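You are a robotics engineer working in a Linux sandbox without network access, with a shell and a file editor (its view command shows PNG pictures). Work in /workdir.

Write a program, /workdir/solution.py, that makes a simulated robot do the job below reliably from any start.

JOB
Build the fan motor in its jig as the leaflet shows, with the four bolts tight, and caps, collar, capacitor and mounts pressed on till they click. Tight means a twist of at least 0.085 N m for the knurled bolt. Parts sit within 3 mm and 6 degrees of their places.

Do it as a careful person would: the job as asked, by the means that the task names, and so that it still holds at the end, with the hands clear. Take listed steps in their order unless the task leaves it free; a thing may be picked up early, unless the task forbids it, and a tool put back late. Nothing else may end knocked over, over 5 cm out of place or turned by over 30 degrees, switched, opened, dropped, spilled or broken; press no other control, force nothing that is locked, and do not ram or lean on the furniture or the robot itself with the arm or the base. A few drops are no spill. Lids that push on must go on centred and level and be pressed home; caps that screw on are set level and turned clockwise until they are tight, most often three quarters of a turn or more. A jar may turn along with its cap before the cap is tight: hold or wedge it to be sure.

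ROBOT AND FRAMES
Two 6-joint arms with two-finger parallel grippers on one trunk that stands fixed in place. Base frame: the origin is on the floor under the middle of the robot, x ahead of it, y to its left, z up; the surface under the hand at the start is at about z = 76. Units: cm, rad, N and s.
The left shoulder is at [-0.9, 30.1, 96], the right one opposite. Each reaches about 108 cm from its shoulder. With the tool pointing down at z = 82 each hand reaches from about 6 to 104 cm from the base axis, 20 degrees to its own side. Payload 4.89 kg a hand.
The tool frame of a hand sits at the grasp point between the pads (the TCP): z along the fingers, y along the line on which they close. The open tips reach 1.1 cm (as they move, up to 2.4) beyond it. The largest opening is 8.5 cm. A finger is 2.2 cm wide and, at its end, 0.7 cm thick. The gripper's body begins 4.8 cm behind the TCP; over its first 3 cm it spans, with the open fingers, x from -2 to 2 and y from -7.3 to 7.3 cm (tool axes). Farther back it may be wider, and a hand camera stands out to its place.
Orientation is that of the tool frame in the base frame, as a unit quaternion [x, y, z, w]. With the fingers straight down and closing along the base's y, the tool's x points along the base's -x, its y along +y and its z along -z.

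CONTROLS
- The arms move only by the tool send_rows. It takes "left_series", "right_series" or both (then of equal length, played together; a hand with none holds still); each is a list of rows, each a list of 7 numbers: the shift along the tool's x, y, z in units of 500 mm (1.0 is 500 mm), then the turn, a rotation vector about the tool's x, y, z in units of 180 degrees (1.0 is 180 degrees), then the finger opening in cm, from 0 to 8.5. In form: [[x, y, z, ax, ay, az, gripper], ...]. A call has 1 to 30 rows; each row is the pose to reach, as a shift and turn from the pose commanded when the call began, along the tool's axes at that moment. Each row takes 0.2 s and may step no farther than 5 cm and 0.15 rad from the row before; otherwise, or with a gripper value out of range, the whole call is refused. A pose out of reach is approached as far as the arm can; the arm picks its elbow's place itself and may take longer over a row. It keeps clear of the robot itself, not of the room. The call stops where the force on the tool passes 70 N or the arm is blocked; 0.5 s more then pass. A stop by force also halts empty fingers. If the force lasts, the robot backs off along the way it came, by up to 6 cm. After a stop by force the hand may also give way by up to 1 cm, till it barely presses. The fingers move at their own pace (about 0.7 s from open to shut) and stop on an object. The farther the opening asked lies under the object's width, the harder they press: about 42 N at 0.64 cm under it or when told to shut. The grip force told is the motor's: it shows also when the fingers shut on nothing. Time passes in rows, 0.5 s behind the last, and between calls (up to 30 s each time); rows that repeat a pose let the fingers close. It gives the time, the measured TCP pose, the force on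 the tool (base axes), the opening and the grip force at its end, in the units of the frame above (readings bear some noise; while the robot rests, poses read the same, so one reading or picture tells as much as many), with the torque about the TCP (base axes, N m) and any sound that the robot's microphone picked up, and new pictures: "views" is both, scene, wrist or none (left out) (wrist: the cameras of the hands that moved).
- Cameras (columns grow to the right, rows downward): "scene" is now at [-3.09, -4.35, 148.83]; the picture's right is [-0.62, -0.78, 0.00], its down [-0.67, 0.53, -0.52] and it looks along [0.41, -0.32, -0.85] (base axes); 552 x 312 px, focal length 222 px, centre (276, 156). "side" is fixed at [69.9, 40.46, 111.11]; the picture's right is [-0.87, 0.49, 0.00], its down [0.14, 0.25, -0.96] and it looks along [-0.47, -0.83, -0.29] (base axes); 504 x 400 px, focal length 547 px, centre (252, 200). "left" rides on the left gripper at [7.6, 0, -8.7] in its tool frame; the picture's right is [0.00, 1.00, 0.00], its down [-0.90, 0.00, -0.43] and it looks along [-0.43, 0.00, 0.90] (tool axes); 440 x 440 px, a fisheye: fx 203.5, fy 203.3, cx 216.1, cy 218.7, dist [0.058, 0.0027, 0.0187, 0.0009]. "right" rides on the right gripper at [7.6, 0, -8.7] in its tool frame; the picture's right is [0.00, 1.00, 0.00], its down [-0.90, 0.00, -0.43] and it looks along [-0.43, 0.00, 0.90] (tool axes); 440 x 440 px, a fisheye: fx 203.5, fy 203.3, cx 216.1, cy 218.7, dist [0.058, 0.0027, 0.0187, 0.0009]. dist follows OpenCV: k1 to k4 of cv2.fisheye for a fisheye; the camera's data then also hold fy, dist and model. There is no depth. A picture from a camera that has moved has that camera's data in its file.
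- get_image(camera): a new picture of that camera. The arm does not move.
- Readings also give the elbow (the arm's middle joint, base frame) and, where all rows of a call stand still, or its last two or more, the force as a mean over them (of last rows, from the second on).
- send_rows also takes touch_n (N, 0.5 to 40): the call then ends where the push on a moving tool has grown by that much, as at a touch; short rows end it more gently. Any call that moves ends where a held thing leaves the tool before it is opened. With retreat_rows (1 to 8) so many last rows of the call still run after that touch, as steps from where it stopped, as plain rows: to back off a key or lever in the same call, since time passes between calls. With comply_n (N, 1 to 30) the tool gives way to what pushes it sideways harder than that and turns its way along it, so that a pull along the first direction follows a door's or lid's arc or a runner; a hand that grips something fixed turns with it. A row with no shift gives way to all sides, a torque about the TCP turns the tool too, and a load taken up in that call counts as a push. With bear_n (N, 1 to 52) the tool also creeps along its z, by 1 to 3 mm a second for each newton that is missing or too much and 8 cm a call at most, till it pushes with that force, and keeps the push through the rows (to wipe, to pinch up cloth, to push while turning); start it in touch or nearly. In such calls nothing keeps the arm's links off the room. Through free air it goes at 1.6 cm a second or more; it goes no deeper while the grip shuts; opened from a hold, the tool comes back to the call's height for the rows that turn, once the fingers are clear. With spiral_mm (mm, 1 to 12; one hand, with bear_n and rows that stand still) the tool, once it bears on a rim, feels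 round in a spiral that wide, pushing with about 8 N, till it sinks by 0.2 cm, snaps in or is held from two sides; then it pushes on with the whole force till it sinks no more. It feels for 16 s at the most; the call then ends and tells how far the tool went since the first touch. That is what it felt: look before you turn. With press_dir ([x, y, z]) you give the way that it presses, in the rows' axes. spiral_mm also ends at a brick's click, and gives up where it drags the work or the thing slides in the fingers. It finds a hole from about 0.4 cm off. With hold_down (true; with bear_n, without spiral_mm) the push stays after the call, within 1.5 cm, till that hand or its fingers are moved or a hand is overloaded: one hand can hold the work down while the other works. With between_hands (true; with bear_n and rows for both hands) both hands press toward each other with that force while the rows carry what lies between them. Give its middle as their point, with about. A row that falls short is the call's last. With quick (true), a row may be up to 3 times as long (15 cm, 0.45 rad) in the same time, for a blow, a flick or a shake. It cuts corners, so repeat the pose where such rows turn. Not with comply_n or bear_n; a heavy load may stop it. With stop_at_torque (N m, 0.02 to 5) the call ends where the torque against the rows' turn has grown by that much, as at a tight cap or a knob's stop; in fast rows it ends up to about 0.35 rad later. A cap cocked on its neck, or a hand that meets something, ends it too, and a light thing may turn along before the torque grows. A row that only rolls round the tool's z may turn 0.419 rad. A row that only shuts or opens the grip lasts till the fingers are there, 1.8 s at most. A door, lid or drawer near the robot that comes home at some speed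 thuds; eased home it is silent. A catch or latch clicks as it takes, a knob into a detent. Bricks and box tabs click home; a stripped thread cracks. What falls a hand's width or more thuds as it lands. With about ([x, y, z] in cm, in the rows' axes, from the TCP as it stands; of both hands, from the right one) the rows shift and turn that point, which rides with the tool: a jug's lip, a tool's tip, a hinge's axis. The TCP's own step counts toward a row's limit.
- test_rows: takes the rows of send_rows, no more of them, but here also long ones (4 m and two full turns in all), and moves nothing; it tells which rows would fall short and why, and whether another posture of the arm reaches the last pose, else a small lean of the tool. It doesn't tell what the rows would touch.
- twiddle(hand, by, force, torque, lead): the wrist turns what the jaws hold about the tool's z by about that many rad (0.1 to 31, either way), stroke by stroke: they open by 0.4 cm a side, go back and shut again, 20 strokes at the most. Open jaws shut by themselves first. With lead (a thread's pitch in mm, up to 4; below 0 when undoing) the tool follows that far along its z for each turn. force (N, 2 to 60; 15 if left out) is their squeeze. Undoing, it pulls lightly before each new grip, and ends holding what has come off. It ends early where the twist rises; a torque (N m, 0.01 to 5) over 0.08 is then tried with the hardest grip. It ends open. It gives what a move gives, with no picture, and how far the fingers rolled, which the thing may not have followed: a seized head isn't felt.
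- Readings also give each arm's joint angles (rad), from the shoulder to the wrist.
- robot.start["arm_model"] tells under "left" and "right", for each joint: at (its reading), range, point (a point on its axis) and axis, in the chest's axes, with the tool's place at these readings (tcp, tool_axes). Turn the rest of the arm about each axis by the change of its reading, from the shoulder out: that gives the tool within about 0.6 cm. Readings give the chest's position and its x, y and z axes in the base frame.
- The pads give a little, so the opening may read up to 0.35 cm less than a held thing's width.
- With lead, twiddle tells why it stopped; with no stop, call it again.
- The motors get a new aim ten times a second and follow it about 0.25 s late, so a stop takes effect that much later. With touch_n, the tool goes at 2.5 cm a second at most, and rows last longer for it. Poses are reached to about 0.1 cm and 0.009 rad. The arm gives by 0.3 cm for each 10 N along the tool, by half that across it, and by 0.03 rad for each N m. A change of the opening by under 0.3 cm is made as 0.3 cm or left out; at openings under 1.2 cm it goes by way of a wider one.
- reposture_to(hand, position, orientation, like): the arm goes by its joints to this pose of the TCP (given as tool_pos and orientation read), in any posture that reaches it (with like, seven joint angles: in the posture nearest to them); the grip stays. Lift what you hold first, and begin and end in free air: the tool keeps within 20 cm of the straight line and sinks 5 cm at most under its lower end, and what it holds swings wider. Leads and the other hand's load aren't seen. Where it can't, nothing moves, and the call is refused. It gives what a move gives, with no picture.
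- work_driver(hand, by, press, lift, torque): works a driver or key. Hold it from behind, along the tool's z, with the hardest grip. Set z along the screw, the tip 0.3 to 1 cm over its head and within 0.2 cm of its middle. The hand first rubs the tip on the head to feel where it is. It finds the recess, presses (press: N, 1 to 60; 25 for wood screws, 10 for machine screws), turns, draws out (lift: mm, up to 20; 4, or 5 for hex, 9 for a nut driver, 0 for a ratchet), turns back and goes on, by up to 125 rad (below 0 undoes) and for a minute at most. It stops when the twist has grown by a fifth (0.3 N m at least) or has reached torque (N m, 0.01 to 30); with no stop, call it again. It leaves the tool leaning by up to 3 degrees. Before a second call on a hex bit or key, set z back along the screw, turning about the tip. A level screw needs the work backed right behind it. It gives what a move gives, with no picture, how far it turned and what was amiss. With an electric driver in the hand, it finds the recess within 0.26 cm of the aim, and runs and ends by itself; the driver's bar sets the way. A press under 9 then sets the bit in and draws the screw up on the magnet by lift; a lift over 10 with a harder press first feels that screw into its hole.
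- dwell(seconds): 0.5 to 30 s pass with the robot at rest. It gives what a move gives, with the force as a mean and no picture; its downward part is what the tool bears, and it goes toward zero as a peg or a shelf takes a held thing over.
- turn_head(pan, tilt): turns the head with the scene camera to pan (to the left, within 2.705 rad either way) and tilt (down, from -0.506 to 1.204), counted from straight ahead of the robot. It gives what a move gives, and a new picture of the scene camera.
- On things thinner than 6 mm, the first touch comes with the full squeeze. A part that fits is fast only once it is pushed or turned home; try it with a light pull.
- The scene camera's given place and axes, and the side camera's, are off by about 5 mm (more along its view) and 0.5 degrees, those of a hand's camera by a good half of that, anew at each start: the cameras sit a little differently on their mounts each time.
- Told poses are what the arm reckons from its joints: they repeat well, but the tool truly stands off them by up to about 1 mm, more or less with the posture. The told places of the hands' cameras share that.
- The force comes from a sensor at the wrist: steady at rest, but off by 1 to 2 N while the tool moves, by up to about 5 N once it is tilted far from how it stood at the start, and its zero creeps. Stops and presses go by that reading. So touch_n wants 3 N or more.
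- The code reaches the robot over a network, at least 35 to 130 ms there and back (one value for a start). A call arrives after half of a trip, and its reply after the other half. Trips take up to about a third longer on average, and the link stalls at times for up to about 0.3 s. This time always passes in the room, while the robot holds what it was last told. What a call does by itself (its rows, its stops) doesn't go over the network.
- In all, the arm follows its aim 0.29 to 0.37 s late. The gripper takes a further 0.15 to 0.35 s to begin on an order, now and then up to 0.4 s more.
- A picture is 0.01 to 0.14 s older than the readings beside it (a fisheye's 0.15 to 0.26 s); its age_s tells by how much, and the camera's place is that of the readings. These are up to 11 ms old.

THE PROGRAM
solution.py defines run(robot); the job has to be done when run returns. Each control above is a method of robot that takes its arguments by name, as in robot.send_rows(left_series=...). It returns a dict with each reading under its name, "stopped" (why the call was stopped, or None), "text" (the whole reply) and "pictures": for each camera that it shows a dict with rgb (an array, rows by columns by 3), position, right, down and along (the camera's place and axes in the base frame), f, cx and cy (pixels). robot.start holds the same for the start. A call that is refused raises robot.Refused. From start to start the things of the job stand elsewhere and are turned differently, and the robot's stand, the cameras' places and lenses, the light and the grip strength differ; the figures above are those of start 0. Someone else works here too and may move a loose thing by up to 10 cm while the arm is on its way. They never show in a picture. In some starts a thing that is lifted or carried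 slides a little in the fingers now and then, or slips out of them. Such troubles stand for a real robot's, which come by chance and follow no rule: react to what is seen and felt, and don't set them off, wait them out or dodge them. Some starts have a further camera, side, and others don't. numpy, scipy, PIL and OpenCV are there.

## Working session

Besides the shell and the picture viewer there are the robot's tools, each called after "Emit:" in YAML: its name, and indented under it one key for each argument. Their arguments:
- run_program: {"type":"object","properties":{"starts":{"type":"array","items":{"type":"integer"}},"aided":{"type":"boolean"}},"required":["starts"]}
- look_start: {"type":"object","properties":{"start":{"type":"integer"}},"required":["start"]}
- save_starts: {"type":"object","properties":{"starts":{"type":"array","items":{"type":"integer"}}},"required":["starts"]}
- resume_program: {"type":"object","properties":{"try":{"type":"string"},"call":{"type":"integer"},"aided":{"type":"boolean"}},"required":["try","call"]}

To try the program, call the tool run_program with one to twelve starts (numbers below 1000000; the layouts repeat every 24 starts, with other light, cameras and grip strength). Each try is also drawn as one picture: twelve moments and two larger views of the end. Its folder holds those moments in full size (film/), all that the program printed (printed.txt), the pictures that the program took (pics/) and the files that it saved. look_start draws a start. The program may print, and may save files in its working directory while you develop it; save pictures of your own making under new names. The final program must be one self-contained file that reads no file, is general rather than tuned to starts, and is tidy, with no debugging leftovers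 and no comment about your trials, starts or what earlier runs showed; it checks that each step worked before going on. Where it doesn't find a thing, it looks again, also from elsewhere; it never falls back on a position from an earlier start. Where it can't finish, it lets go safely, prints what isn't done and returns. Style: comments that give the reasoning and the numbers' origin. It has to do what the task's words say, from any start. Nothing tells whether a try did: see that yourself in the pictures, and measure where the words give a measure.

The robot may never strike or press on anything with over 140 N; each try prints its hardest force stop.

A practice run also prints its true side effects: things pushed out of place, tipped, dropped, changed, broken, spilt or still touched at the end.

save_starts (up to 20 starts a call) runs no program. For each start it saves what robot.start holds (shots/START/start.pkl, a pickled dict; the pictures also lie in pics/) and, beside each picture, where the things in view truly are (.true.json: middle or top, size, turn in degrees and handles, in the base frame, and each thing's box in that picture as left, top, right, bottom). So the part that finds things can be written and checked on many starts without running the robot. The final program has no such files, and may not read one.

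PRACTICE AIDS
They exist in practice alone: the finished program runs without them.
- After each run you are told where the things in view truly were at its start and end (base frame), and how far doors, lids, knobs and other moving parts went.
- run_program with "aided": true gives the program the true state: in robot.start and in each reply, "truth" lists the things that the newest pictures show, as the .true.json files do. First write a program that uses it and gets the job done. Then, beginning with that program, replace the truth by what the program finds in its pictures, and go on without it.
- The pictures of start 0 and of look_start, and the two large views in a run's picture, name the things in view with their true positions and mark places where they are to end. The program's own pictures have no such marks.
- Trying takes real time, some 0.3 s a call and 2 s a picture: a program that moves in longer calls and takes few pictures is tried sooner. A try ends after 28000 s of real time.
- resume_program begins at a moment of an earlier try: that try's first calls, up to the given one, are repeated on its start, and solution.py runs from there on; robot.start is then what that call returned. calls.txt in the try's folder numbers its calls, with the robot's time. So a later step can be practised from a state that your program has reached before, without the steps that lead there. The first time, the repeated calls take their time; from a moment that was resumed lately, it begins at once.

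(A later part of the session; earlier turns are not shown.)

View /workdir/tmp/m.png

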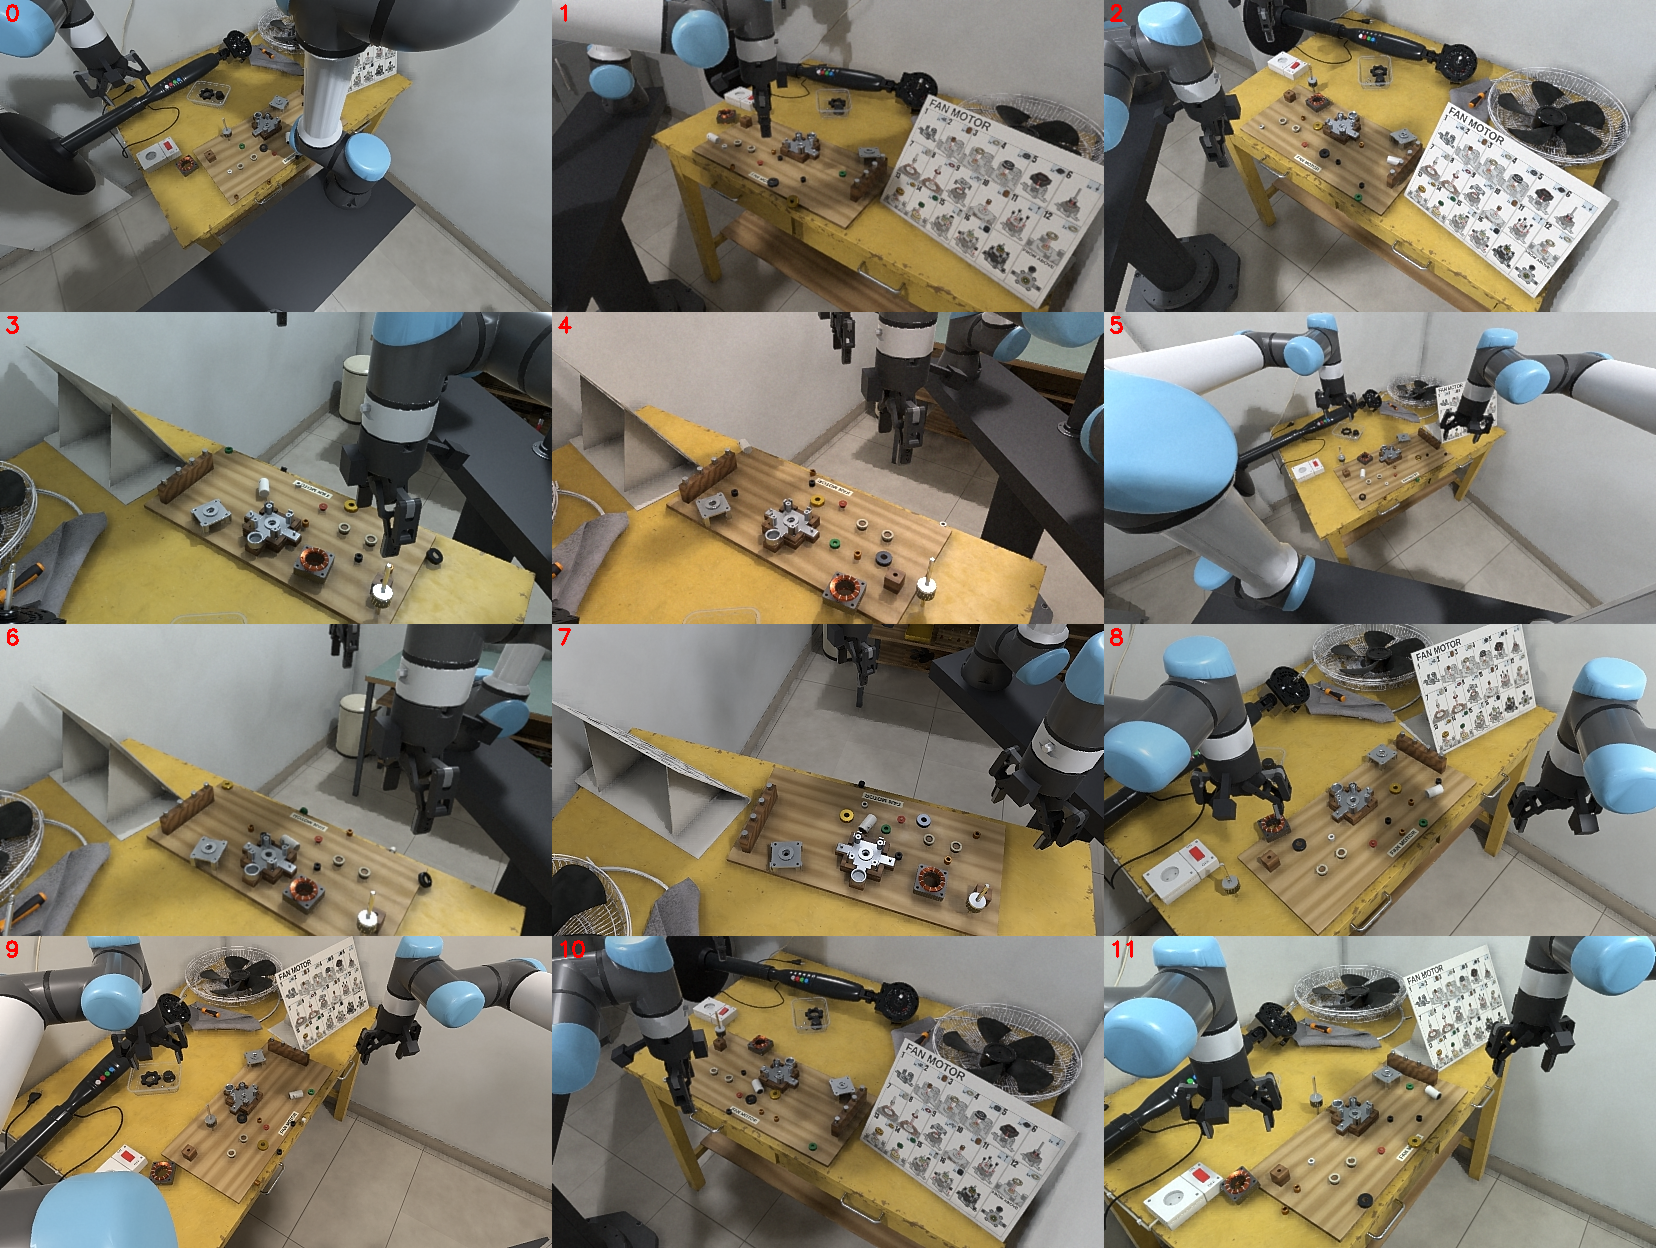

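```bash
cd /workdir; python3 - <<'E'
import pickle, numpy as np, cv2, json,glob
ims=[]
for s in range(12,24):
    d=pickle.load(open(f'shots/{s}/start.pkl','rb'))
    im=d['pictures']['scene']['rgb'].copy()
    print(s, list(d['pictures']), d['left_tool_pos'], d['right_tool_pos'], d['text'].split('\n')[-1][:12], d['pictures']['scene']['position'],d['pictures']['scene']['f'])
    cv2.putText(im,str(s),(5,20),0,0.7,(255,0,0),2)
    ims.append(im)
M=np.vstack([np.hstack(ims[i:i+3]) for i in range(0,12,3)])
cv2.imwrite('tmp/m.png',M[:,:,::-1])
for s in range(24):
    T={}
    for f in glob.glob(f'shots/{s}/pics/*.true.json'):
        for t in json.load(open(f))['things']:
            T[(t['name'],tuple(t['centre']))]=t
    b=sorted([t for t in T.values() if t['name']=='knurled bolt'],key=lambda t:t['centre'][0])
    yaw=np.radians(b[0]['yaw']+90)
    o=np.mean([t['centre'] for t in b],0)
    R=np.array([[np.cos(yaw),np.sin(yaw)],[-np.sin(yaw),np.cos(yaw)]])
    print(s,len(T),'yaw',b[0]['yaw']+90,'rack',o.round(1),' '.join('%s(%.0f,%.0f,%.1f%s)'%(t['name'][:5],*(R@(np.array(t['centre'])-o)[:2]),t['foot_top_z'][0],'' if t['tilt']==0 else ' T%d'%t['tilt']) for k,t in sorted(T.items()) if t['name']!='knurled bolt'))
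E
```

```text
12 ['scene', 'right', 'left', 'side'] [54.48, 30.41, 109.53] [54.65, -12.47, 104.89] chest axes:  [ 60.74 -92.72 144.97] 428.6
13 ['scene', 'right', 'left', 'side'] [52.34, 38.12, 105.63] [53.23, -17.63, 112.35] chest axes:  [ -7.59  12.91 144.17] 386.7
14 ['scene', 'right', 'left', 'side'] [61.15, 28.58, 104.56] [52.08, -20.81, 104.14] chest axes:  [135.37  36.08 150.77] 395.1
15 ['scene', 'right', 'left', 'side'] [48.45, 28.17, 111.33] [63.28, -27.45, 104.97] chest axes:  [  3.5   10.65 164.45] 365.4
16 ['scene', 'right', 'left', 'side'] [58.81, 24.77, 107.55] [53.95, -14.89, 112.31] chest axes:  [141.77   7.14 157.42] 428.6
17 ['scene', 'right', 'left', 'side'] [66.97, 44.68, 108.3] [55.31, -9.13, 105.34] chest axes:  [ 28.44  78.49 128.11] 391.9
18 ['scene', 'right', 'left', 'side'] [52.54, 19.55, 112.52] [52.61, -19.21, 112.0] chest axes:  [ -9.01  16.16 145.88] 367.1
19 ['scene', 'right', 'left', 'side'] [55.33, 27.27, 109.82] [53.0, -30.78, 106.04] chest axes:  [ 51.52 -98.82 142.87] 427.4
20 ['scene', 'right', 'left', 'side'] [53.5, 32.55, 111.37] [53.37, -17.14, 110.06] chest axes:  [ 99.03  52.86 169.79] 396.1
21 ['scene', 'right', 'left', 'side'] [48.08, 28.83, 112.74] [55.22, -9.63, 103.14] chest axes:  [  8.68  58.57 112.58] 379.8
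22 ['scene', 'right', 'left', 'side'] [54.36, 26.85, 108.96] [52.76, -18.93, 107.45] chest axes:  [ 93.41  45.55 173.28] 403.5
23 ['scene', 'right', 'left', 'side'] [55.87, 38.56, 108.76] [54.84, -11.44, 112.44] chest axes:  [ 64.8  -84.86 155.54] 376.8
0 16 yaw 0.0 rack [ 43.  -63.5  80.3] black(-6,32,77.2) brass(-16,13,77.2) felt (-7,38,78.0) felt (-7,44,78.0) fibre(-10,31,78.0) front(8,14,77.2) nylon(-6,48,77.2) rotor(6,41,77.2) shaft(0,38,77.2) sleev(-18,40,76.0) sleev(-16,52,77.2) stato(6,59,76.0)
1 16 yaw 45.0 rack [ 82.4 -14.5  80.3] black(-15,22,77.2) brass(-17,13,75.8 T46) felt (-7,44,78.0) felt (-7,38,78.0) fibre(-11,31,78.0) front(11,7,76.0 T10) nylon(-11,46,77.2) rotor(10,52,77.2) shaft(-1,8,77.2) sleev(-17,36,77.2) sleev(-4,31,77.2) stato(3,60,76.0)
2 16 yaw 45.0 rack [ 93.  -11.   80.3] black(-9,24,77.2) brass(-2,33,77.2) felt (-7,44,78.0) felt (-7,38,78.0) fibre(-11,31,78.0) front(10,7,76.0 T12) nylon(-13,48,77.2) rotor(12,47,76.0) shaft(-16,5,77.2) sleev(-2,40,77.2) sleev(-0,16,77.2) stato(6,40,77.2)
3 16 yaw 45.0 rack [82.4 -7.4 80.3] black(-11,56,75.9 T24) brass(-14,36,77.2) felt (-7,44,78.0) felt (-7,38,78.0) fibre(-11,31,78.0) front(6,13,77.2) nylon(-14,22,77.2) rotor(7,52,77.2) shaft(-16,-1,77.2) sleev(-2,50,77.2) sleev(-4,30,77.2) stato(5,38,77.2)
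4 16 yaw 45.0 rack [89.4 -0.3 80.3] black(-1,46,77.2) brass(-8,25,77.2) felt (-7,44,78.0) felt (-7,38,78.0) fibre(-11,31,78.0) front(7,8,77.2) nylon(-18,52,76.0) rotor(3,57,76.0) shaft(0,36,77.2) sleev(1,41,77.2) sleev(-16,19,77.2) stato(10,44,77.2)
5 16 yaw 45.0 rack [89.4 -7.4 80.3] black(-13,50,77.2) brass(-7,14,77.2) felt (-7,44,78.0) felt (-7,38,78.0) fibre(-10,31,78.0) front(9,11,77.2) nylon(-12,38,77.2) rotor(10,49,77.2) shaft(-18,23,75.8 T90) sleev(-18,42,76.0) sleev(-6,28,77.2) stato(7,38,77.2)
6 16 yaw 45.0 rack [ 89.4 -21.5  80.3] black(-13,55,75.5 T42) brass(-15,-1,77.2) felt (-7,44,78.0) felt (-7,38,78.0) fibre(-10,31,78.0) front(8,14,77.2) nylon(-18,46,75.9 T90) rotor(7,50,77.2) shaft(-18,22,75.8 T90) sleev(-17,36,77.2) sleev(-5,16,77.2) stato(5,37,77.2)
7 16 yaw 45.0 rack [ 85.9 -25.1  80.3] black(-12,36,77.2) brass(-8,19,77.2) felt (-7,44,78.0) felt (-7,38,78.0) fibre(-11,31,78.0) front(7,9,77.2) nylon(-12,22,77.2) rotor(7,49,77.2) shaft(-7,28,77.2) sleev(-12,48,77.2) sleev(-3,43,77.2) stato(4,40,77.2)
8 16 yaw 45.0 rack [ 96.5 -21.5  80.3] black(2,43,77.2) brass(-3,14,77.2) felt (-7,44,78.0) felt (-7,38,78.0) fibre(-10,31,78.0) front(8,8,77.2) nylon(-2,36,77.2) rotor(3,60,76.0) shaft(-15,18,77.2) sleev(-13,24,77.2) sleev(-9,15,77.2) stato(10,44,77.2)
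9 16 yaw 45.0 rack [ 93.  -11.   80.3] black(-2,32,77.2) brass(-13,37,77.2) felt (-7,44,78.0) felt (-7,38,78.0) fibre(-11,31,78.0) front(9,8,77.2) nylon(-19,22,75.7 T90) rotor(3,40,77.2) shaft(-15,11,77.2) sleev(-18,47,75.7 T90) sleev(-7,30,77.2) stato(6,59,76.0)
10 16 yaw 45.0 rack [96.5 -7.4 80.3] black(-10,27,77.2) brass(-5,22,77.2) felt (-7,44,78.0) felt (-7,38,78.0) fibre(-10,31,78.0) front(7,7,77.2) nylon(-17,55,76.0) rotor(5,52,77.2) shaft(-14,3,77.2) sleev(-12,22,77.2) sleev(-12,16,77.2) stato(10,39,77.2)
11 16 yaw 45.0 rack [ 96.5 -21.5  80.3] black(-16,45,77.2) brass(-15,24,77.2) felt (-7,44,78.0) felt (-7,38,78.0) fibre(-10,31,78.0) front(5,6,77.2) nylon(1,43,77.2) rotor(12,28,76.0) shaft(-3,5,77.2) sleev(-3,55,76.0) sleev(-2,51,77.2) stato(8,57,75.8 T14)
12 16 yaw 45.0 rack [ 93.  -11.   80.3] black(-3,54,77.2) brass(-7,14,77.2) felt (-7,44,78.0) felt (-7,38,78.0) fibre(-11,31,78.0) front(5,11,77.2) nylon(-3,40,77.2) rotor(11,45,77.2) shaft(1,38,77.2) sleev(1,47,77.2) sleev(-0,33,77.2) stato(9,56,75.7 T19)
13 16 yaw 45.0 rack [96.5 -7.4 80.3] black(-16,56,75.8 T24) brass(-3,32,77.2) felt (-7,44,78.0) felt (-7,38,78.0) fibre(-10,31,78.0) front(4,39,77.2) nylon(-17,46,77.2) rotor(7,47,77.2) shaft(-14,26,77.2) sleev(-1,48,77.2) sleev(-18,31,76.0) stato(5,57,75.6 T15)
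14 16 yaw 0.0 rack [ 83.  -23.5  80.3] black(-9,53,77.2) brass(-14,39,77.2) felt (-7,38,78.0) felt (-7,44,78.0) fibre(-10,31,78.0) front(9,12,77.2) nylon(-15,50,77.2) rotor(4,55,76.0) shaft(-2,6,77.2) sleev(-14,16,77.2) sleev(-14,32,77.2) stato(10,49,77.2)
15 16 yaw 45.0 rack [85.9 -3.9 80.3] black(-5,56,75.7 T25) brass(-17,38,77.2) felt (-7,44,78.0) felt (-7,38,78.0) fibre(-10,31,78.0) front(7,7,77.2) nylon(-14,21,77.2) rotor(3,58,76.0) shaft(-17,30,77.2) sleev(-17,52,77.2) sleev(-9,4,77.2) stato(10,41,77.2)
16 16 yaw 45.0 rack [ 85.9 -11.   80.3] black(-16,42,77.2) brass(-14,1,77.2) felt (-7,44,78.0) felt (-7,38,78.0) fibre(-10,31,78.0) front(8,12,77.2) nylon(-16,31,77.2) rotor(10,47,77.2) shaft(-15,25,77.2) sleev(-6,58,76.0 T180) sleev(-3,18,77.2) stato(9,39,77.2)
17 16 yaw 45.0 rack [93.  -3.8 80.3] black(-14,44,77.2) brass(-5,7,77.2) felt (-7,44,78.0) felt (-7,38,78.0) fibre(-11,31,78.0) front(4,8,77.2) nylon(-0,36,77.2) rotor(5,59,76.0) shaft(-12,-1,77.2) sleev(-17,57,75.7 T90) sleev(2,46,77.2) stato(10,41,77.2)
18 16 yaw 45.0 rack [ 82.4 -14.5  80.3] black(-10,53,77.2) brass(-7,14,77.2) felt (-7,44,78.0) felt (-7,38,78.0) fibre(-11,31,78.0) front(9,38,77.2) nylon(2,40,77.2) rotor(9,57,76.0) shaft(-18,12,75.7 T44) sleev(-4,43,77.2) sleev(-14,27,77.2) stato(9,49,77.2)
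19 16 yaw 45.0 rack [ 82.4 -14.5  80.3] black(0,41,77.2) brass(-5,14,77.2) felt (-7,44,78.0) felt (-7,38,78.0) fibre(-11,31,78.0) front(6,14,77.2) nylon(-12,43,77.2) rotor(10,54,77.2) shaft(-6,25,77.2) sleev(-6,33,77.2) sleev(-14,19,77.2) stato(11,43,77.2)
20 16 yaw 45.0 rack [ 96.5 -14.5  80.3] black(-18,44,75.8 T39) brass(-3,33,77.2) felt (-7,44,78.0) felt (-7,38,78.0) fibre(-10,31,78.0) front(10,9,75.9 T14) nylon(-8,51,77.2) rotor(12,40,76.0) shaft(-2,19,77.2) sleev(-5,48,77.2) sleev(-2,51,77.2) stato(7,57,75.8 T5)
21 16 yaw 45.0 rack [91.4 -5.4 80.3] black(-14,55,75.8 T30) brass(-13,15,77.2) felt (-5,44,78.0) felt (-5,38,78.0) fibre(-8,31,78.0) front(8,8,77.2) nylon(-14,39,77.2) rotor(23,46,75.2 T92) round(-12,27,77.1 T90) shaft(-14,9,77.2) sleev(0,47,77.2) sleev(-0,36,77.2) stato(7,37,77.2)
22 16 yaw 45.0 rack [ 93.  -11.   80.3] black(-7,55,75.6 T35) brass(-12,8,77.2) felt (-7,44,78.0) felt (-7,38,78.0) fibre(-11,31,78.0) front(5,11,77.2) nylon(-0,56,76.0) rotor(7,54,77.2) shaft(-15,13,77.2) sleev(-2,37,77.2) sleev(-7,22,77.2) stato(10,44,77.2)
23 16 yaw 45.0 rack [ 85.9 -11.   80.3] black(-7,56,75.7 T25) brass(-8,15,77.2) felt (-7,44,78.0) felt (-7,38,78.0) fibre(-10,31,78.0) front(7,10,77.2) nylon(-12,27,77.2) rotor(21,44,75.7 T90) shaft(-12,0,77.2) sleev(-2,46,77.2) sleev(2,47,77.2) stato(9,59,76.0)
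```

View /workdir/tmp/m.png

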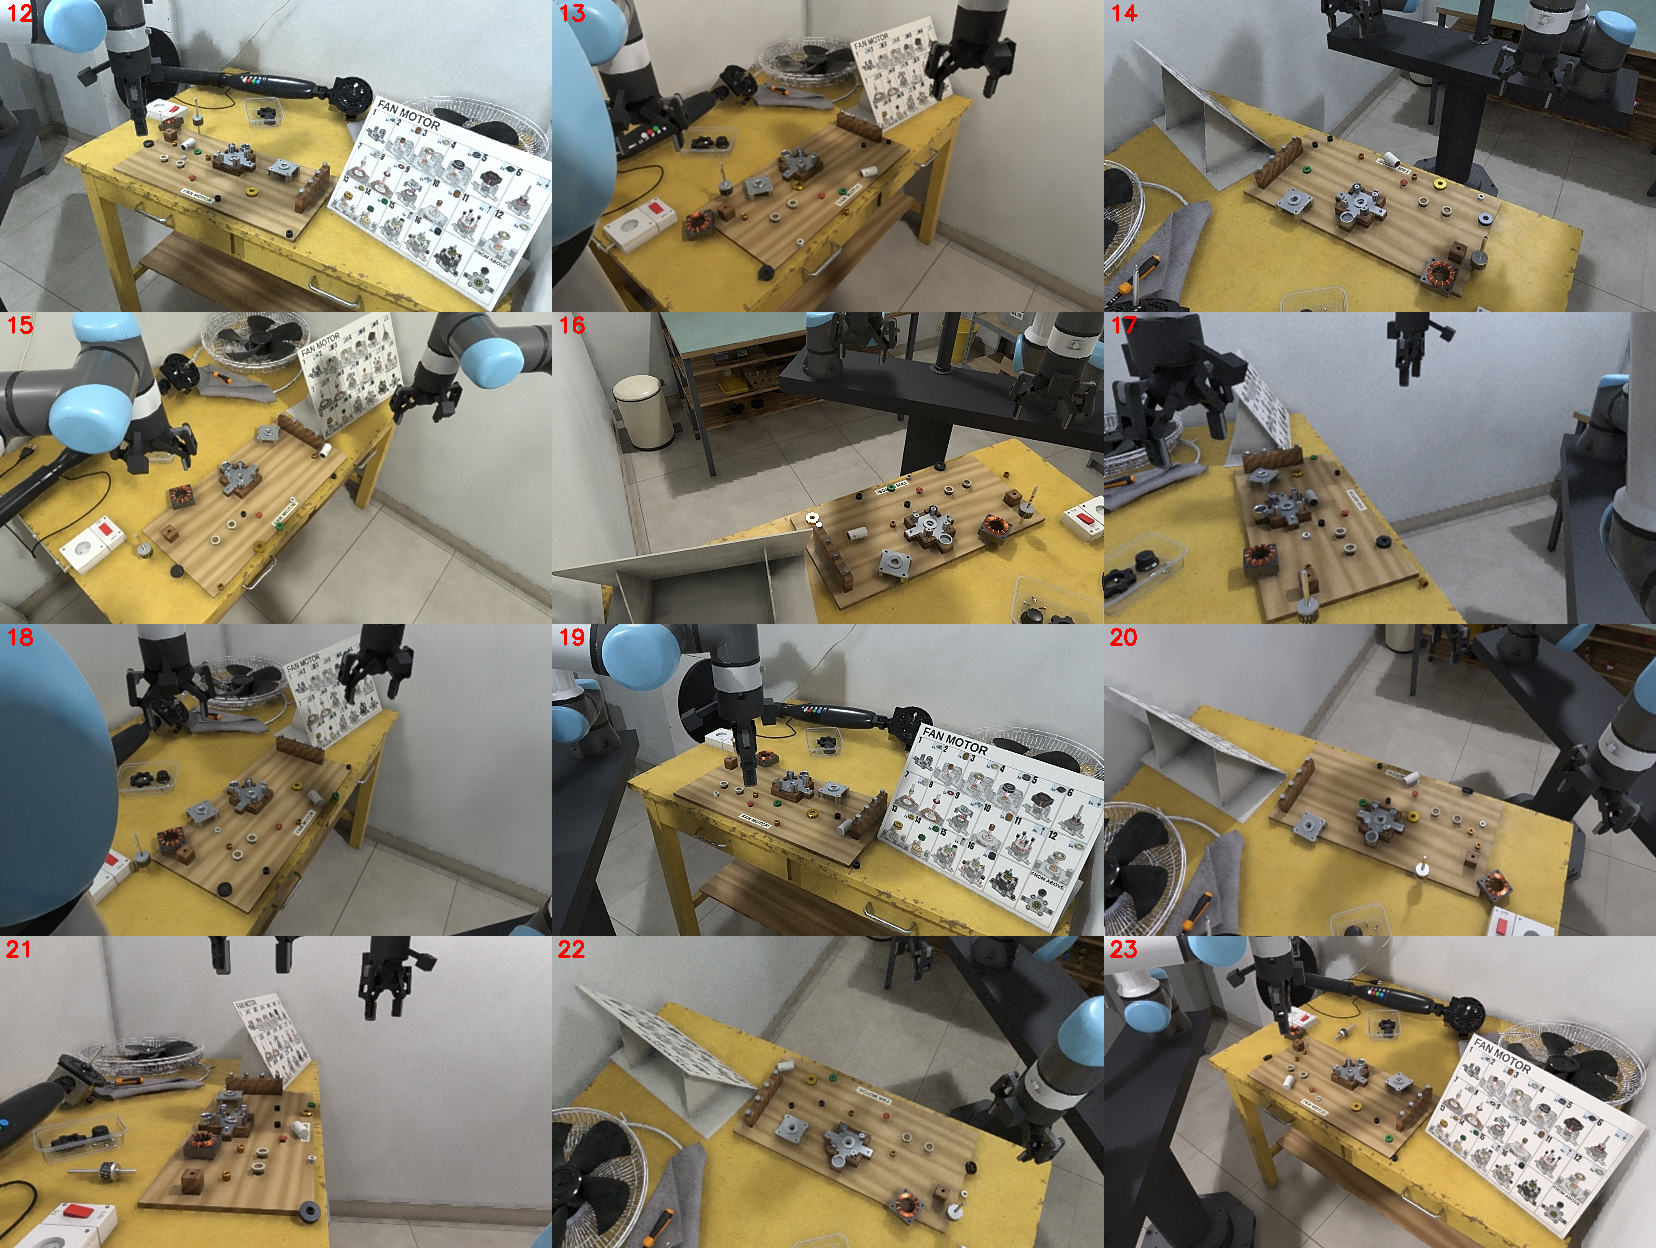

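```bash
cd /workdir; cat > tools/cam.py <<'E'
import numpy as np, cv2, json, pickle
class Cam:
    def __init__(s,p):
        s.rgb=p.get('rgb'); s.pos=np.array(p['position'],float)
        s.R=np.array([p['right'],p['down'],p['along']],float)
        s.f=p['f']; s.fy=p.get('fy',p['f']); s.cx=p['cx']; s.cy=p['cy']
        s.k=np.array(p['dist']) if p.get('model')=='fisheye' else None
    def proj(s,P):
        q=(np.asarray(P,float)-s.pos)@s.R.T
        if s.k is None:
            return np.stack([s.cx+s.f*q[...,0]/q[...,2], s.cy+s.fy*q[...,1]/q[...,2]],-1)
        r=np.hypot(q[...,0],q[...,1])+1e-12; t=np.arctan2(r,q[...,2]); t2=t*t; k=s.k
        d=t*(1+t2*(k[0]+t2*(k[1]+t2*(k[2]+t2*k[3]))))/r
        return np.stack([s.cx+s.f*d*q[...,0], s.cy+s.fy*d*q[...,1]],-1)
    def ray(s,uv):
        uv=np.asarray(uv,float); x=(uv[...,0]-s.cx)/s.f; y=(uv[...,1]-s.cy)/s.fy
        if s.k is None:
            d=np.stack([x,y,np.ones_like(x)],-1)
        else:
            rd=np.hypot(x,y)+1e-12; t=rd.copy(); k=s.k
            for _ in range(8):
                t2=t*t
                t=t-(t*(1+t2*(k[0]+t2*(k[1]+t2*(k[2]+t2*k[3]))))-rd)/(1+t2*(3*k[0]+t2*(5*k[1]+t2*(7*k[2]+9*t2*k[3]))))
            d=np.stack([np.sin(t)*x/rd,np.sin(t)*y/rd,np.cos(t)],-1)
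        d=d@s.R
        return d/np.linalg.norm(d,axis=-1,keepdims=True)
    def on_z(s,uv,z):
        d=s.ray(uv); return s.pos+d*((z-s.pos[2])/d[...,2])[...,None]
def load(path):
    p=json.load(open(path.replace('.png','.json'))); p['rgb']=cv2.imread(path)[:,:,::-1].copy(); return Cam(p)
def start(s):
    return pickle.load(open(f'/workdir/shots/{s}/start.pkl','rb'))
def tri(rays):
    A=np.zeros((3,3)); b=np.zeros(3)
    for o,d in rays:
        M=np.eye(3)-np.outer(d,d); A+=M; b+=M@o
    return np.linalg.solve(A,b)
E
python3 - <<'E'
import sys; sys.path.insert(0,'tools')
from cam import *
a=Cam(start(12)['pictures']['scene']); b=Cam(start(9)['pictures']['scene'])
# both rack (93,-11) yaw45
pa=[(372,93),(328,213),(492,312)]; pb=[(275,961-936),(291,1072-936),(368,1022-936)]
c,s=np.cos(np.pi/4),np.sin(np.pi/4)
for u,v in zip(pa,pb):
    P=tri([(a.pos,a.ray(u)),(b.pos,b.ray(v))])
    q=P-[93,-11,0]
    print(P.round(1), np.round([c*q[0]+s*q[1],-s*q[0]+c*q[1],q[2]],1))
im=a.rgb[80:312,320:552]
cv2.imwrite('tmp/a.png',cv2.resize(im,None,fx=4,fy=4,interpolation=cv2.INTER_CUBIC)[:,:,::-1])
E
```

```text
[107.1  -8.8 105.3] [ 11.6  -8.4 105.3]
[ 95.6 -11.2  69.2] [ 1.7 -2.  69.2]
[114.9 -51.1  72.2] [-12.9 -43.8  72.2]
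```

View /workdir/tmp/a.png

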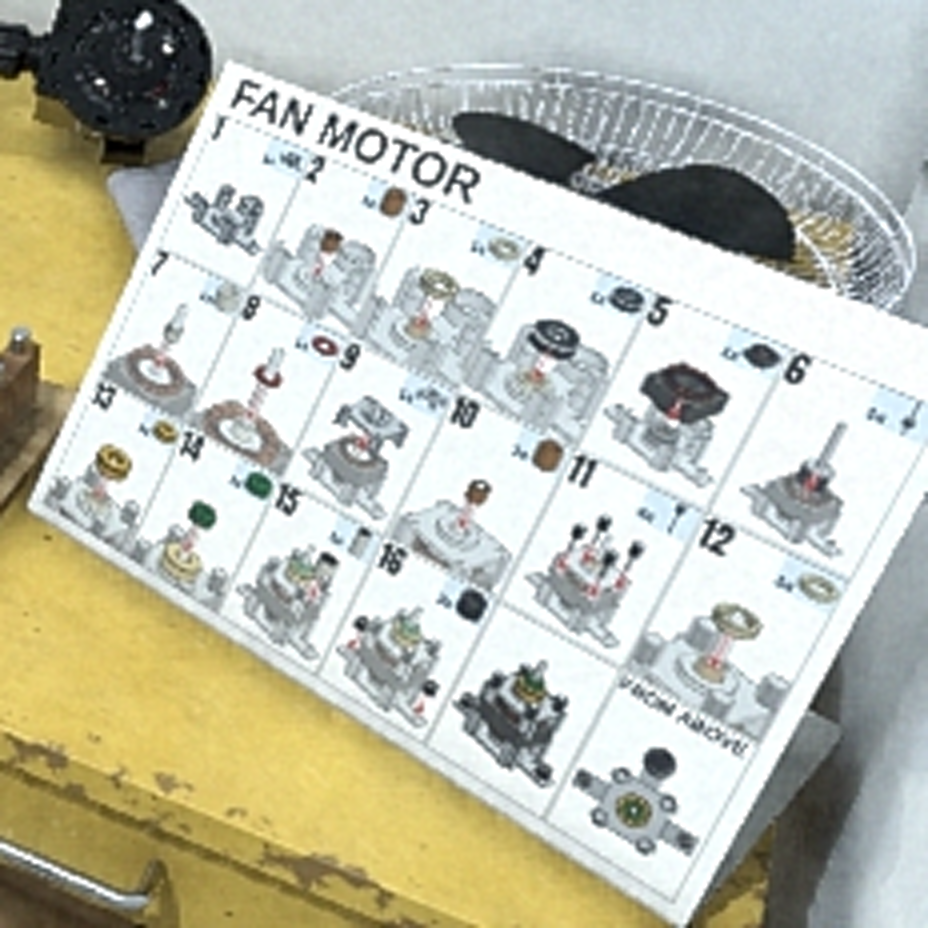

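Emit:
save_starts:
  starts: [24,25,30,33,45,47,69,71]

```text
shots/24: start.pkl, pics/000_scene.true.json, pics/000_right.true.json, pics/000_left.true.json, pics/000_side.true.json
shots/25: start.pkl, pics/000_scene.true.json, pics/000_right.true.json, pics/000_left.true.json, pics/000_side.true.json
shots/30: start.pkl, pics/000_scene.true.json, pics/000_right.true.json, pics/000_left.true.json, pics/000_side.true.json
shots/33: start.pkl, pics/000_scene.true.json, pics/000_right.true.json, pics/000_left.true.json, pics/000_side.true.json
shots/45: start.pkl, pics/000_scene.true.json, pics/000_right.true.json, pics/000_left.true.json, pics/000_side.true.json
shots/47: start.pkl, pics/000_scene.true.json, pics/000_right.true.json, pics/000_left.true.json, pics/000_side.true.json
shots/69: start.pkl, pics/000_scene.true.json, pics/000_right.true.json, pics/000_left.true.json, pics/000_side.true.json
shots/71: start.pkl, pics/000_scene.true.json, pics/000_right.true.json, pics/000_left.true.json, pics/000_side.true.json
```

```bash
cd /workdir; cat > tools/truth0.py <<'E'
import pickle, numpy as np, cv2, json,glob,sys
def things(s):
    T={}
    for f in glob.glob(f'/workdir/shots/{s}/pics/*.true.json'):
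        for t in json.load(open(f))['things']:
            T[(t['name'],tuple(t['centre']))]=t
    return T
if __name__=='__main__':
  for s in map(int,sys.argv[1:]):
    T=things(s)
    d=pickle.load(open(f'shots/{s}/start.pkl','rb'))
    print(s,list(d['pictures']),d['pictures']['scene']['position'],d['left_tool_pos'],d['pictures']['left']['f'],' '.join('%s(%.1f,%.1f,%.1f%s)'%(t['name'][:5],*t['centre'][:2],t['foot_top_z'][0],'' if t['tilt']==0 else ' T%d'%t['tilt']) for k,t in sorted(T.items()) ))
E
python3 tools/truth0.py 0 24 1 25 6 30 9 33 21 45 69 23 47 71
cat > solution.py <<'E'
import numpy as np, os, sys, time, json
from scipy.spatial.transform import Rotation as Rot
def run(robot):
    print(os.getcwd(), os.cpu_count(), sys.version)
    print(json.dumps(robot.start.get('truth')))
    r=robot.send_rows(right_series=[[0,0,0.01,0,0,0,8.5]]*2)
    print(r)
    r=robot.get_image(camera='right')
    print({k:v for k,v in r.items() if k!='pictures'})
    r=robot.test_rows(right_series=[[0,0,0.01,0,0,0,8.5],[3,0,0,0,0,0,8]])
    print(r)
    r=robot.dwell(seconds=0.5)
    print(r)
E
```

```text
0 ['scene', 'right', 'left', 'side'] [ -3.09  -4.35 148.83] [56.02, -2.56, 107.59] 203.5 black(37.3,-31.0,77.2) brass(27.4,-50.5,77.2) felt (36.0,-25.5,78.0) felt (36.0,-19.5,78.0) fibre(32.5,-32.5,78.0) front(51.1,-49.8,77.2) knurl(36.2,-63.5,77.3) knurl(40.7,-63.5,77.3) knurl(45.2,-63.5,77.3) knurl(49.7,-63.5,77.3) nylon(36.6,-15.3,77.2) rotor(49.0,-22.9,77.2) shaft(43.2,-25.0,77.2) sleev(24.9,-24.0,76.0) sleev(27.1,-11.9,77.2) stato(48.5,-4.5,76.0)
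24 ['scene', 'right', 'left', 'side'] [ -2.46  -4.19 149.3 ] [46.67, -8.42, 105.4] 203.5 black(37.3,-31.0,77.2) brass(27.4,-50.5,77.2) felt (36.0,-25.5,78.0) felt (36.0,-19.5,78.0) fibre(32.5,-32.5,78.0) front(51.1,-49.8,77.2) knurl(36.2,-63.5,77.3) knurl(40.7,-63.5,77.3) knurl(45.2,-63.5,77.3) knurl(49.7,-63.5,77.3) nylon(36.6,-15.3,77.2) rotor(49.0,-22.9,77.2) shaft(43.2,-25.0,77.2) sleev(24.9,-24.0,76.0) sleev(27.1,-11.9,77.2) stato(48.5,-4.5,76.0)
1 ['scene', 'right', 'left', 'side'] [ 58.13 -93.55 145.7 ] [65.05, 44.55, 111.56] 203.5 black(56.4,-9.5,77.2) brass(61.1,-17.9,75.8 T46) felt (46.3,11.7,78.0) felt (50.6,7.4,78.0) fibre(53.0,0.0,78.0) front(85.5,-1.8,76.0 T10) knurl(77.6,-19.3,77.3) knurl(80.8,-16.1,77.3) knurl(84.0,-12.9,77.3) knurl(87.2,-9.7,77.3) nylon(42.1,10.7,77.2) rotor(53.0,29.7,77.2) shaft(76.0,-9.0,77.2) sleev(45.0,-0.6,77.2) sleev(57.3,4.9,77.2) stato(41.8,30.3,76.0)
25 ['scene', 'right', 'left', 'side'] [-14.73  11.9  148.81] [54.2, 24.05, 112.19] 203.5 black(56.4,-9.5,77.2) brass(61.1,-17.9,75.8 T46) felt (46.3,11.7,78.0) felt (50.6,7.4,78.0) fibre(53.0,0.0,78.0) front(85.5,-1.7,76.0 T10) knurl(77.6,-19.2,77.3) knurl(80.8,-16.1,77.3) knurl(84.0,-12.9,77.3) knurl(87.2,-9.7,77.3) nylon(42.1,10.8,77.2) rotor(53.0,29.7,77.2) shaft(76.0,-8.9,77.2) sleev(45.0,-0.6,77.2) sleev(57.3,5.0,77.2) stato(41.8,30.4,76.0)
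6 ['scene', 'right', 'left', 'side'] [ 81.91  57.74 141.39] [58.07, 20.48, 109.55] 203.5 black(41.3,8.1,75.5 T42) brass(79.2,-32.5,77.2) felt (53.4,4.6,78.0) felt (57.6,0.4,78.0) fibre(60.1,-7.0,78.0) front(85.1,-6.4,77.2) knurl(84.7,-26.3,77.3) knurl(87.9,-23.1,77.3) knurl(91.0,-19.9,77.3) knurl(94.2,-16.8,77.3) nylon(44.0,-1.8,75.9 T90) rotor(58.7,18.7,77.2) shaft(60.8,-18.5,75.8 T90) sleev(52.3,-8.0,77.2) sleev(75.0,-13.5,77.2) stato(67.3,8.4,77.2)
30 ['scene', 'right', 'left', 'side'] [ 93.92  39.43 162.51] [54.7, 12.18, 111.43] 203.5 black(41.3,8.1,75.5 T42) brass(79.2,-32.5,77.2) felt (53.4,4.6,78.0) felt (57.6,0.4,78.0) fibre(60.1,-7.1,78.0) front(85.1,-6.4,77.2) knurl(84.7,-26.3,77.3) knurl(87.9,-23.2,77.3) knurl(91.0,-20.0,77.3) knurl(94.2,-16.8,77.3) nylon(44.0,-1.8,75.9 T90) rotor(58.7,18.7,77.2) shaft(60.8,-18.6,75.8 T90) sleev(52.3,-8.0,77.2) sleev(75.0,-13.5,77.2) stato(67.3,8.3,77.2)
9 ['scene', 'right', 'left', 'side'] [  6.32  15.12 163.99] [64.69, 27.75, 110.56] 203.5 black(68.7,10.2,77.2) brass(57.8,5.8,77.2) felt (56.9,15.2,78.0) felt (61.2,11.0,78.0) fibre(63.6,3.5,78.0) front(93.3,1.3,77.2) knurl(88.2,-15.7,77.3) knurl(91.4,-12.6,77.3) knurl(94.6,-9.4,77.3) knurl(97.8,-6.2,77.3) nylon(64.5,-8.8,75.7 T90) rotor(66.8,19.5,77.2) shaft(74.4,-14.1,77.2) sleev(47.0,9.7,75.7 T90) sleev(66.8,5.1,77.2) stato(55.3,34.6,76.0)
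33 ['scene', 'right', 'left', 'side'] [  8.74   6.19 169.18] [64.77, 30.89, 104.55] 203.5 black(68.7,10.2,77.2) brass(57.8,5.8,77.2) felt (56.9,15.2,78.0) felt (61.2,11.0,78.0) fibre(63.6,3.5,78.0) front(93.3,1.3,77.2) knurl(88.2,-15.7,77.3) knurl(91.4,-12.6,77.3) knurl(94.6,-9.4,77.3) knurl(97.8,-6.2,77.3) nylon(64.5,-8.8,75.7 T90) rotor(66.8,19.5,77.2) shaft(74.4,-14.1,77.2) sleev(47.0,9.7,75.7 T90) sleev(66.8,5.1,77.2) stato(55.3,34.6,76.0)
21 ['scene', 'right', 'left', 'side'] [  8.68  58.57 112.58] [48.08, 28.83, 112.74] 203.5 black(42.6,23.5,75.8 T30) brass(71.3,-3.7,77.2) felt (56.9,22.3,78.0) felt (61.2,18.1,78.0) fibre(63.6,10.6,78.0) front(90.9,5.9,77.2) knurl(88.2,-8.6,77.3) knurl(91.4,-5.4,77.3) knurl(94.6,-2.3,77.3) nylon(53.5,12.2,77.2) rotor(75.0,43.9,75.2 T92) round(63.8,5.5,77.1 T90) shaft(74.7,-9.0,77.2) sleev(58.5,28.0,77.2) sleev(65.5,20.2,77.2) stato(70.0,26.0,77.2)
45 ['scene', 'right', 'left', 'side'] [ -0.56   1.31 150.25] [48.76, 36.5, 104.98] 203.5 black(42.6,23.5,75.8 T30) brass(71.3,-3.7,77.2) felt (56.9,22.3,78.0) felt (61.2,18.1,78.0) fibre(63.6,10.6,78.0) front(90.9,5.9,77.2) knurl(88.2,-8.6,77.3) knurl(91.4,-5.4,77.3) knurl(94.6,-2.3,77.3) knurl(97.8,0.9,77.3) nylon(53.5,12.2,77.2) rotor(75.0,43.9,75.2 T92) shaft(74.7,-9.0,77.2) sleev(58.5,28.0,77.2) sleev(65.5,20.2,77.2) stato(70.0,26.0,77.2)
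69 ['scene', 'right', 'left', 'side'] [ 53.64  89.06 113.75] [59.64, 42.94, 110.99] 203.5 black(42.6,23.5,75.8 T30) brass(71.3,-3.7,77.2) felt (56.9,22.3,78.0) felt (61.2,18.1,78.0) fibre(63.6,10.6,78.0) front(90.9,5.9,77.2) knurl(88.2,-8.6,77.3) knurl(91.4,-5.4,77.3) knurl(94.6,-2.3,77.3) knurl(97.8,0.9,77.3) nylon(53.5,12.2,77.2) rotor(75.0,43.9,75.2 T92) shaft(74.7,-9.0,77.2) sleev(58.5,28.0,77.2) sleev(65.5,20.2,77.2) stato(70.0,26.0,77.2)
23 ['scene', 'right', 'left', 'side'] [ 64.8  -84.86 155.54] [55.87, 38.56, 108.76] 203.5 black(41.6,23.7,75.7 T25) brass(69.5,-6.0,77.2) felt (49.9,15.2,78.0) felt (54.1,11.0,78.0) fibre(56.6,3.5,78.0) front(83.7,1.5,77.2) knurl(81.1,-15.7,77.3) knurl(84.3,-12.6,77.3) knurl(87.5,-9.4,77.3) knurl(90.7,-6.2,77.3) nylon(58.5,-0.7,77.2) rotor(69.6,35.2,75.7 T90) shaft(77.0,-19.4,77.2) sleev(51.8,20.1,77.2) sleev(54.4,23.7,77.2) stato(50.8,36.7,76.0)
47 ['scene', 'right', 'left', 'side'] [ 59.74 -84.78 154.52] [61.43, 29.48, 108.93] 203.5 black(41.6,23.7,75.7 T25) brass(69.5,-6.0,77.2) felt (49.8,15.2,78.0) felt (54.1,11.0,78.0) fibre(56.6,3.6,78.0) front(83.7,1.5,77.2) knurl(81.1,-15.7,77.3) knurl(84.3,-12.5,77.3) knurl(87.5,-9.3,77.3) knurl(90.7,-6.2,77.3) nylon(58.5,-0.7,77.2) rotor(69.6,35.2,75.7 T90) shaft(77.0,-19.4,77.2) sleev(51.8,20.1,77.2) sleev(54.4,23.7,77.2) stato(50.8,36.7,76.0)
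71 ['scene', 'right', 'left', 'side'] [ -0.67   1.33 150.11] [59.39, 41.44, 103.79] 203.5 black(41.6,23.7,75.7 T25) brass(69.5,-6.0,77.2) felt (49.9,15.2,78.0) felt (54.1,11.0,78.0) fibre(56.6,3.5,78.0) front(83.7,1.5,77.2) knurl(81.1,-15.7,77.3) knurl(84.3,-12.6,77.3) knurl(87.5,-9.4,77.3) knurl(90.7,-6.2,77.3) nylon(58.5,-0.7,77.2) rotor(69.6,35.2,75.7 T90) shaft(77.0,-19.4,77.2) sleev(51.8,20.1,77.2) sleev(54.4,23.7,77.2) stato(50.8,36.7,76.0)
```

Emit:
run_program:
  starts: [14]
  aided: true

```text
start 14: the program ran to its end; ended at 3 s after 4 calls; force stops 0; side effects: none; picture: runs/005_start14/film.png
truly, at the start (base frame, cm): sleeve bearing middle [69.3, -7.1, 77.9], turned -39.0 degrees; felt ring middle [76.0, 14.5, 78.3], turned -90.0 degrees; stator middle [93.2, 25.9, 78.9], turned 91.0 degrees; rotor middle [87.0, 31.7, 82.3], turned 85.0 degrees; nylon spacer middle [67.6, 26.1, 77.7], turned -110.0 degrees; fibre washer middle [72.5, 7.5, 78.1], turned -90.0 degrees; front bracket middle [91.8, -11.9, 78.7], turned -92.0 degrees; sleeve bearing middle [69.3, 8.9, 77.9], turned 149.0 degrees; felt ring middle [76.0, 20.5, 78.3], turned -90.0 degrees; black bearing cap middle [73.6, 29.2, 77.7], turned -13.0 degrees; knurled bolt middle [76.2, -23.5, 80.3], turned -90.0 degrees; knurled bolt middle [80.7, -23.5, 80.3], turned -90.0 degrees; knurled bolt middle [85.2, -23.5, 80.3], turned -90.0 degrees; knurled bolt middle [89.7, -23.5, 80.3], turned -90.0 degrees; brass bearing cap middle [68.5, 15.7, 77.7], turned 31.0 degrees; shaft collar middle [80.5, -17.0, 77.6], turned -15.0 degrees
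truly, at the end (base frame, cm): sleeve bearing middle [69.3, -7.1, 77.9], turned -39.0 degrees; felt ring middle [76.0, 14.5, 78.3], turned -90.0 degrees; stator middle [93.2, 25.9, 78.9], turned 91.0 degrees; rotor middle [87.0, 31.7, 82.3], turned 85.0 degrees; nylon spacer middle [67.6, 26.1, 77.7], turned -110.0 degrees; fibre washer middle [72.5, 7.5, 78.1], turned -90.0 degrees; front bracket middle [91.8, -11.9, 78.7], turned -92.0 degrees; sleeve bearing middle [69.3, 8.9, 77.9], turned 149.0 degrees; felt ring middle [76.0, 20.5, 78.3], turned -90.0 degrees; black bearing cap middle [73.6, 29.2, 77.7], turned -13.0 degrees; knurled bolt middle [76.2, -23.5, 80.3], turned -90.0 degrees; knurled bolt middle [80.7, -23.5, 80.3], turned -90.0 degrees; knurled bolt middle [85.2, -23.5, 80.3], turned -90.0 degrees; knurled bolt middle [89.7, -23.5, 80.3], turned -90.0 degrees; brass bearing cap middle [68.5, 15.7, 77.7], turned 31.0 degrees; shaft collar middle [80.5, -17.0, 77.6], turned -15.0 degrees
0.42, -0.16, 0.27], 'right_ft_torque': [-0.02, -0.05, -0.01], 'right_grip_width': 8.52, 'right_gripper_force': 0.0, 'right_joint angles': [0.164, 0.028, 0.0, 1.817, 1.847, 1.571, 0.166], 'right_elbow': [7.08, -41.11, 138.5], 'chest position': [-0.0, 0.0, 95.99], 'chest axes': [[1.0, 0.0, 0.0], [0.0, 1.0, 0.0], [0.0, 0.0, 1.0]], 'truth': [{'name': 'sleeve bearing', 'centre': [69.3, -7.1, 77.9], 'size': [1.5, 1.5, 1.4], 'yaw': -39.0, 'tilt': 0, 'foot_top_z': [77.2, 78.6]}, {'name': 'felt ring', 'centre': [76.0, 14.5, 78.3], 'size': [2.5, 2.5, 0.6], 'yaw': -90.0, 'tilt': 0, 'foot_top_z': [78.0, 78.6]}, {'name': 'stator', 'centre': [93.2, 25.9, 78.9], 'size': [6.2, 6.2, 3.4], 'yaw': 91.0, 'tilt': 0, 'foot_top_z': [77.2, 80.6]}, {'name': 'rotor', 'centre': [87.0, 31.7, 82.3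], 'size': [3.4, 3.4, 12.7], 'yaw': 85.0, 'tilt': 0, 'foot_top_z': [76.0, 88.7]}, {'name': 'nylon spacer', 'centre': [67.6, 26.1, 77.7], 'size': [1.5, 1.5, 1.0], 'yaw': -110.0, 'tilt': 0, 'foot_top_z': [77.2, 78.2]}, {'name': 'fibre washer', 'centre': [72.5, 7.5, 78.1], 'size': [1.9, 1.9, 0.2], 'yaw': -90.0, 'tilt': 0, 'foot_top_z': [78.0, 78.2]}, {'name': 'front bracket', 'centre': [91.8, -11.9, 78.7], 'size': [6.8, 6.2, 3.1], 'yaw': -92.0, 'tilt': 0, 'foot_top_z': [77.2, 80.3]}, {'name': 'sleeve bearing', 'centre': [69.3, 8.9, 77.9], 'size': [1.5, 1.5, 1.4], 'yaw': 149.0, 'tilt': 0, 'foot_top_z': [77.2, 78.6]}, {'name': 'felt ring', 'centre': [76.0, 20.5, 78.3], 'size': [2.5, 2.5, 0.6], 'yaw': -90.0, 'tilt': 0, 'foot_top_z': [78.0, 78.6]}, {'name': 'black bearing cap', 'centre': [73.6, 29.2, 77.7], 'size': [3.3, 3.3, 1.0], 'yaw': -13.0, 'tilt': 0, 'foot_top_z': [77.2, 78.2]}, {'name': 'knurled bolt', 'centre': [76.2, -23.5, 80.3], 'size': [1.4, 1.4, 6.1], 'yaw': -90.0, 'tilt': 0, 'foot_top_z': [77.3, 83.4]}, {'name': 'knurled bolt', 'centre': [80.7, -23.5, 80.3], 'size': [1.4, 1.4, 6.1], 'yaw': -90.0, 'tilt': 0, 'foot_top_z': [77.3, 83.4]}, {'name': 'knurled bolt', 'centre': [85.2, -23.5, 80.3], 'size': [1.4, 1.4, 6.1], 'yaw': -90.0, 'tilt': 0, 'foot_top_z': [77.3, 83.4]}, {'name': 'knurled bolt', 'centre': [89.7, -23.5, 80.3], 'size': [1.4, 1.4, 6.1], 'yaw': -90.0, 'tilt': 0, 'foot_top_z': [77.3, 83.4]}, {'name': 'brass bearing cap', 'centre': [68.5, 15.7, 77.7], 'size': [3.3, 3.3, 1.0], 'yaw': 31.0, 'tilt': 0, 'foot_top_z': [77.2, 78.2]}, {'name': 'shaft collar', 'centre': [80.5, -17.0, 77.6], 'size': [2.2, 2.2, 0.9], 'yaw': -15.0, 'tilt': 0, 'foot_top_z': [77.2, 78.1]}], 'pictures': {}}
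```

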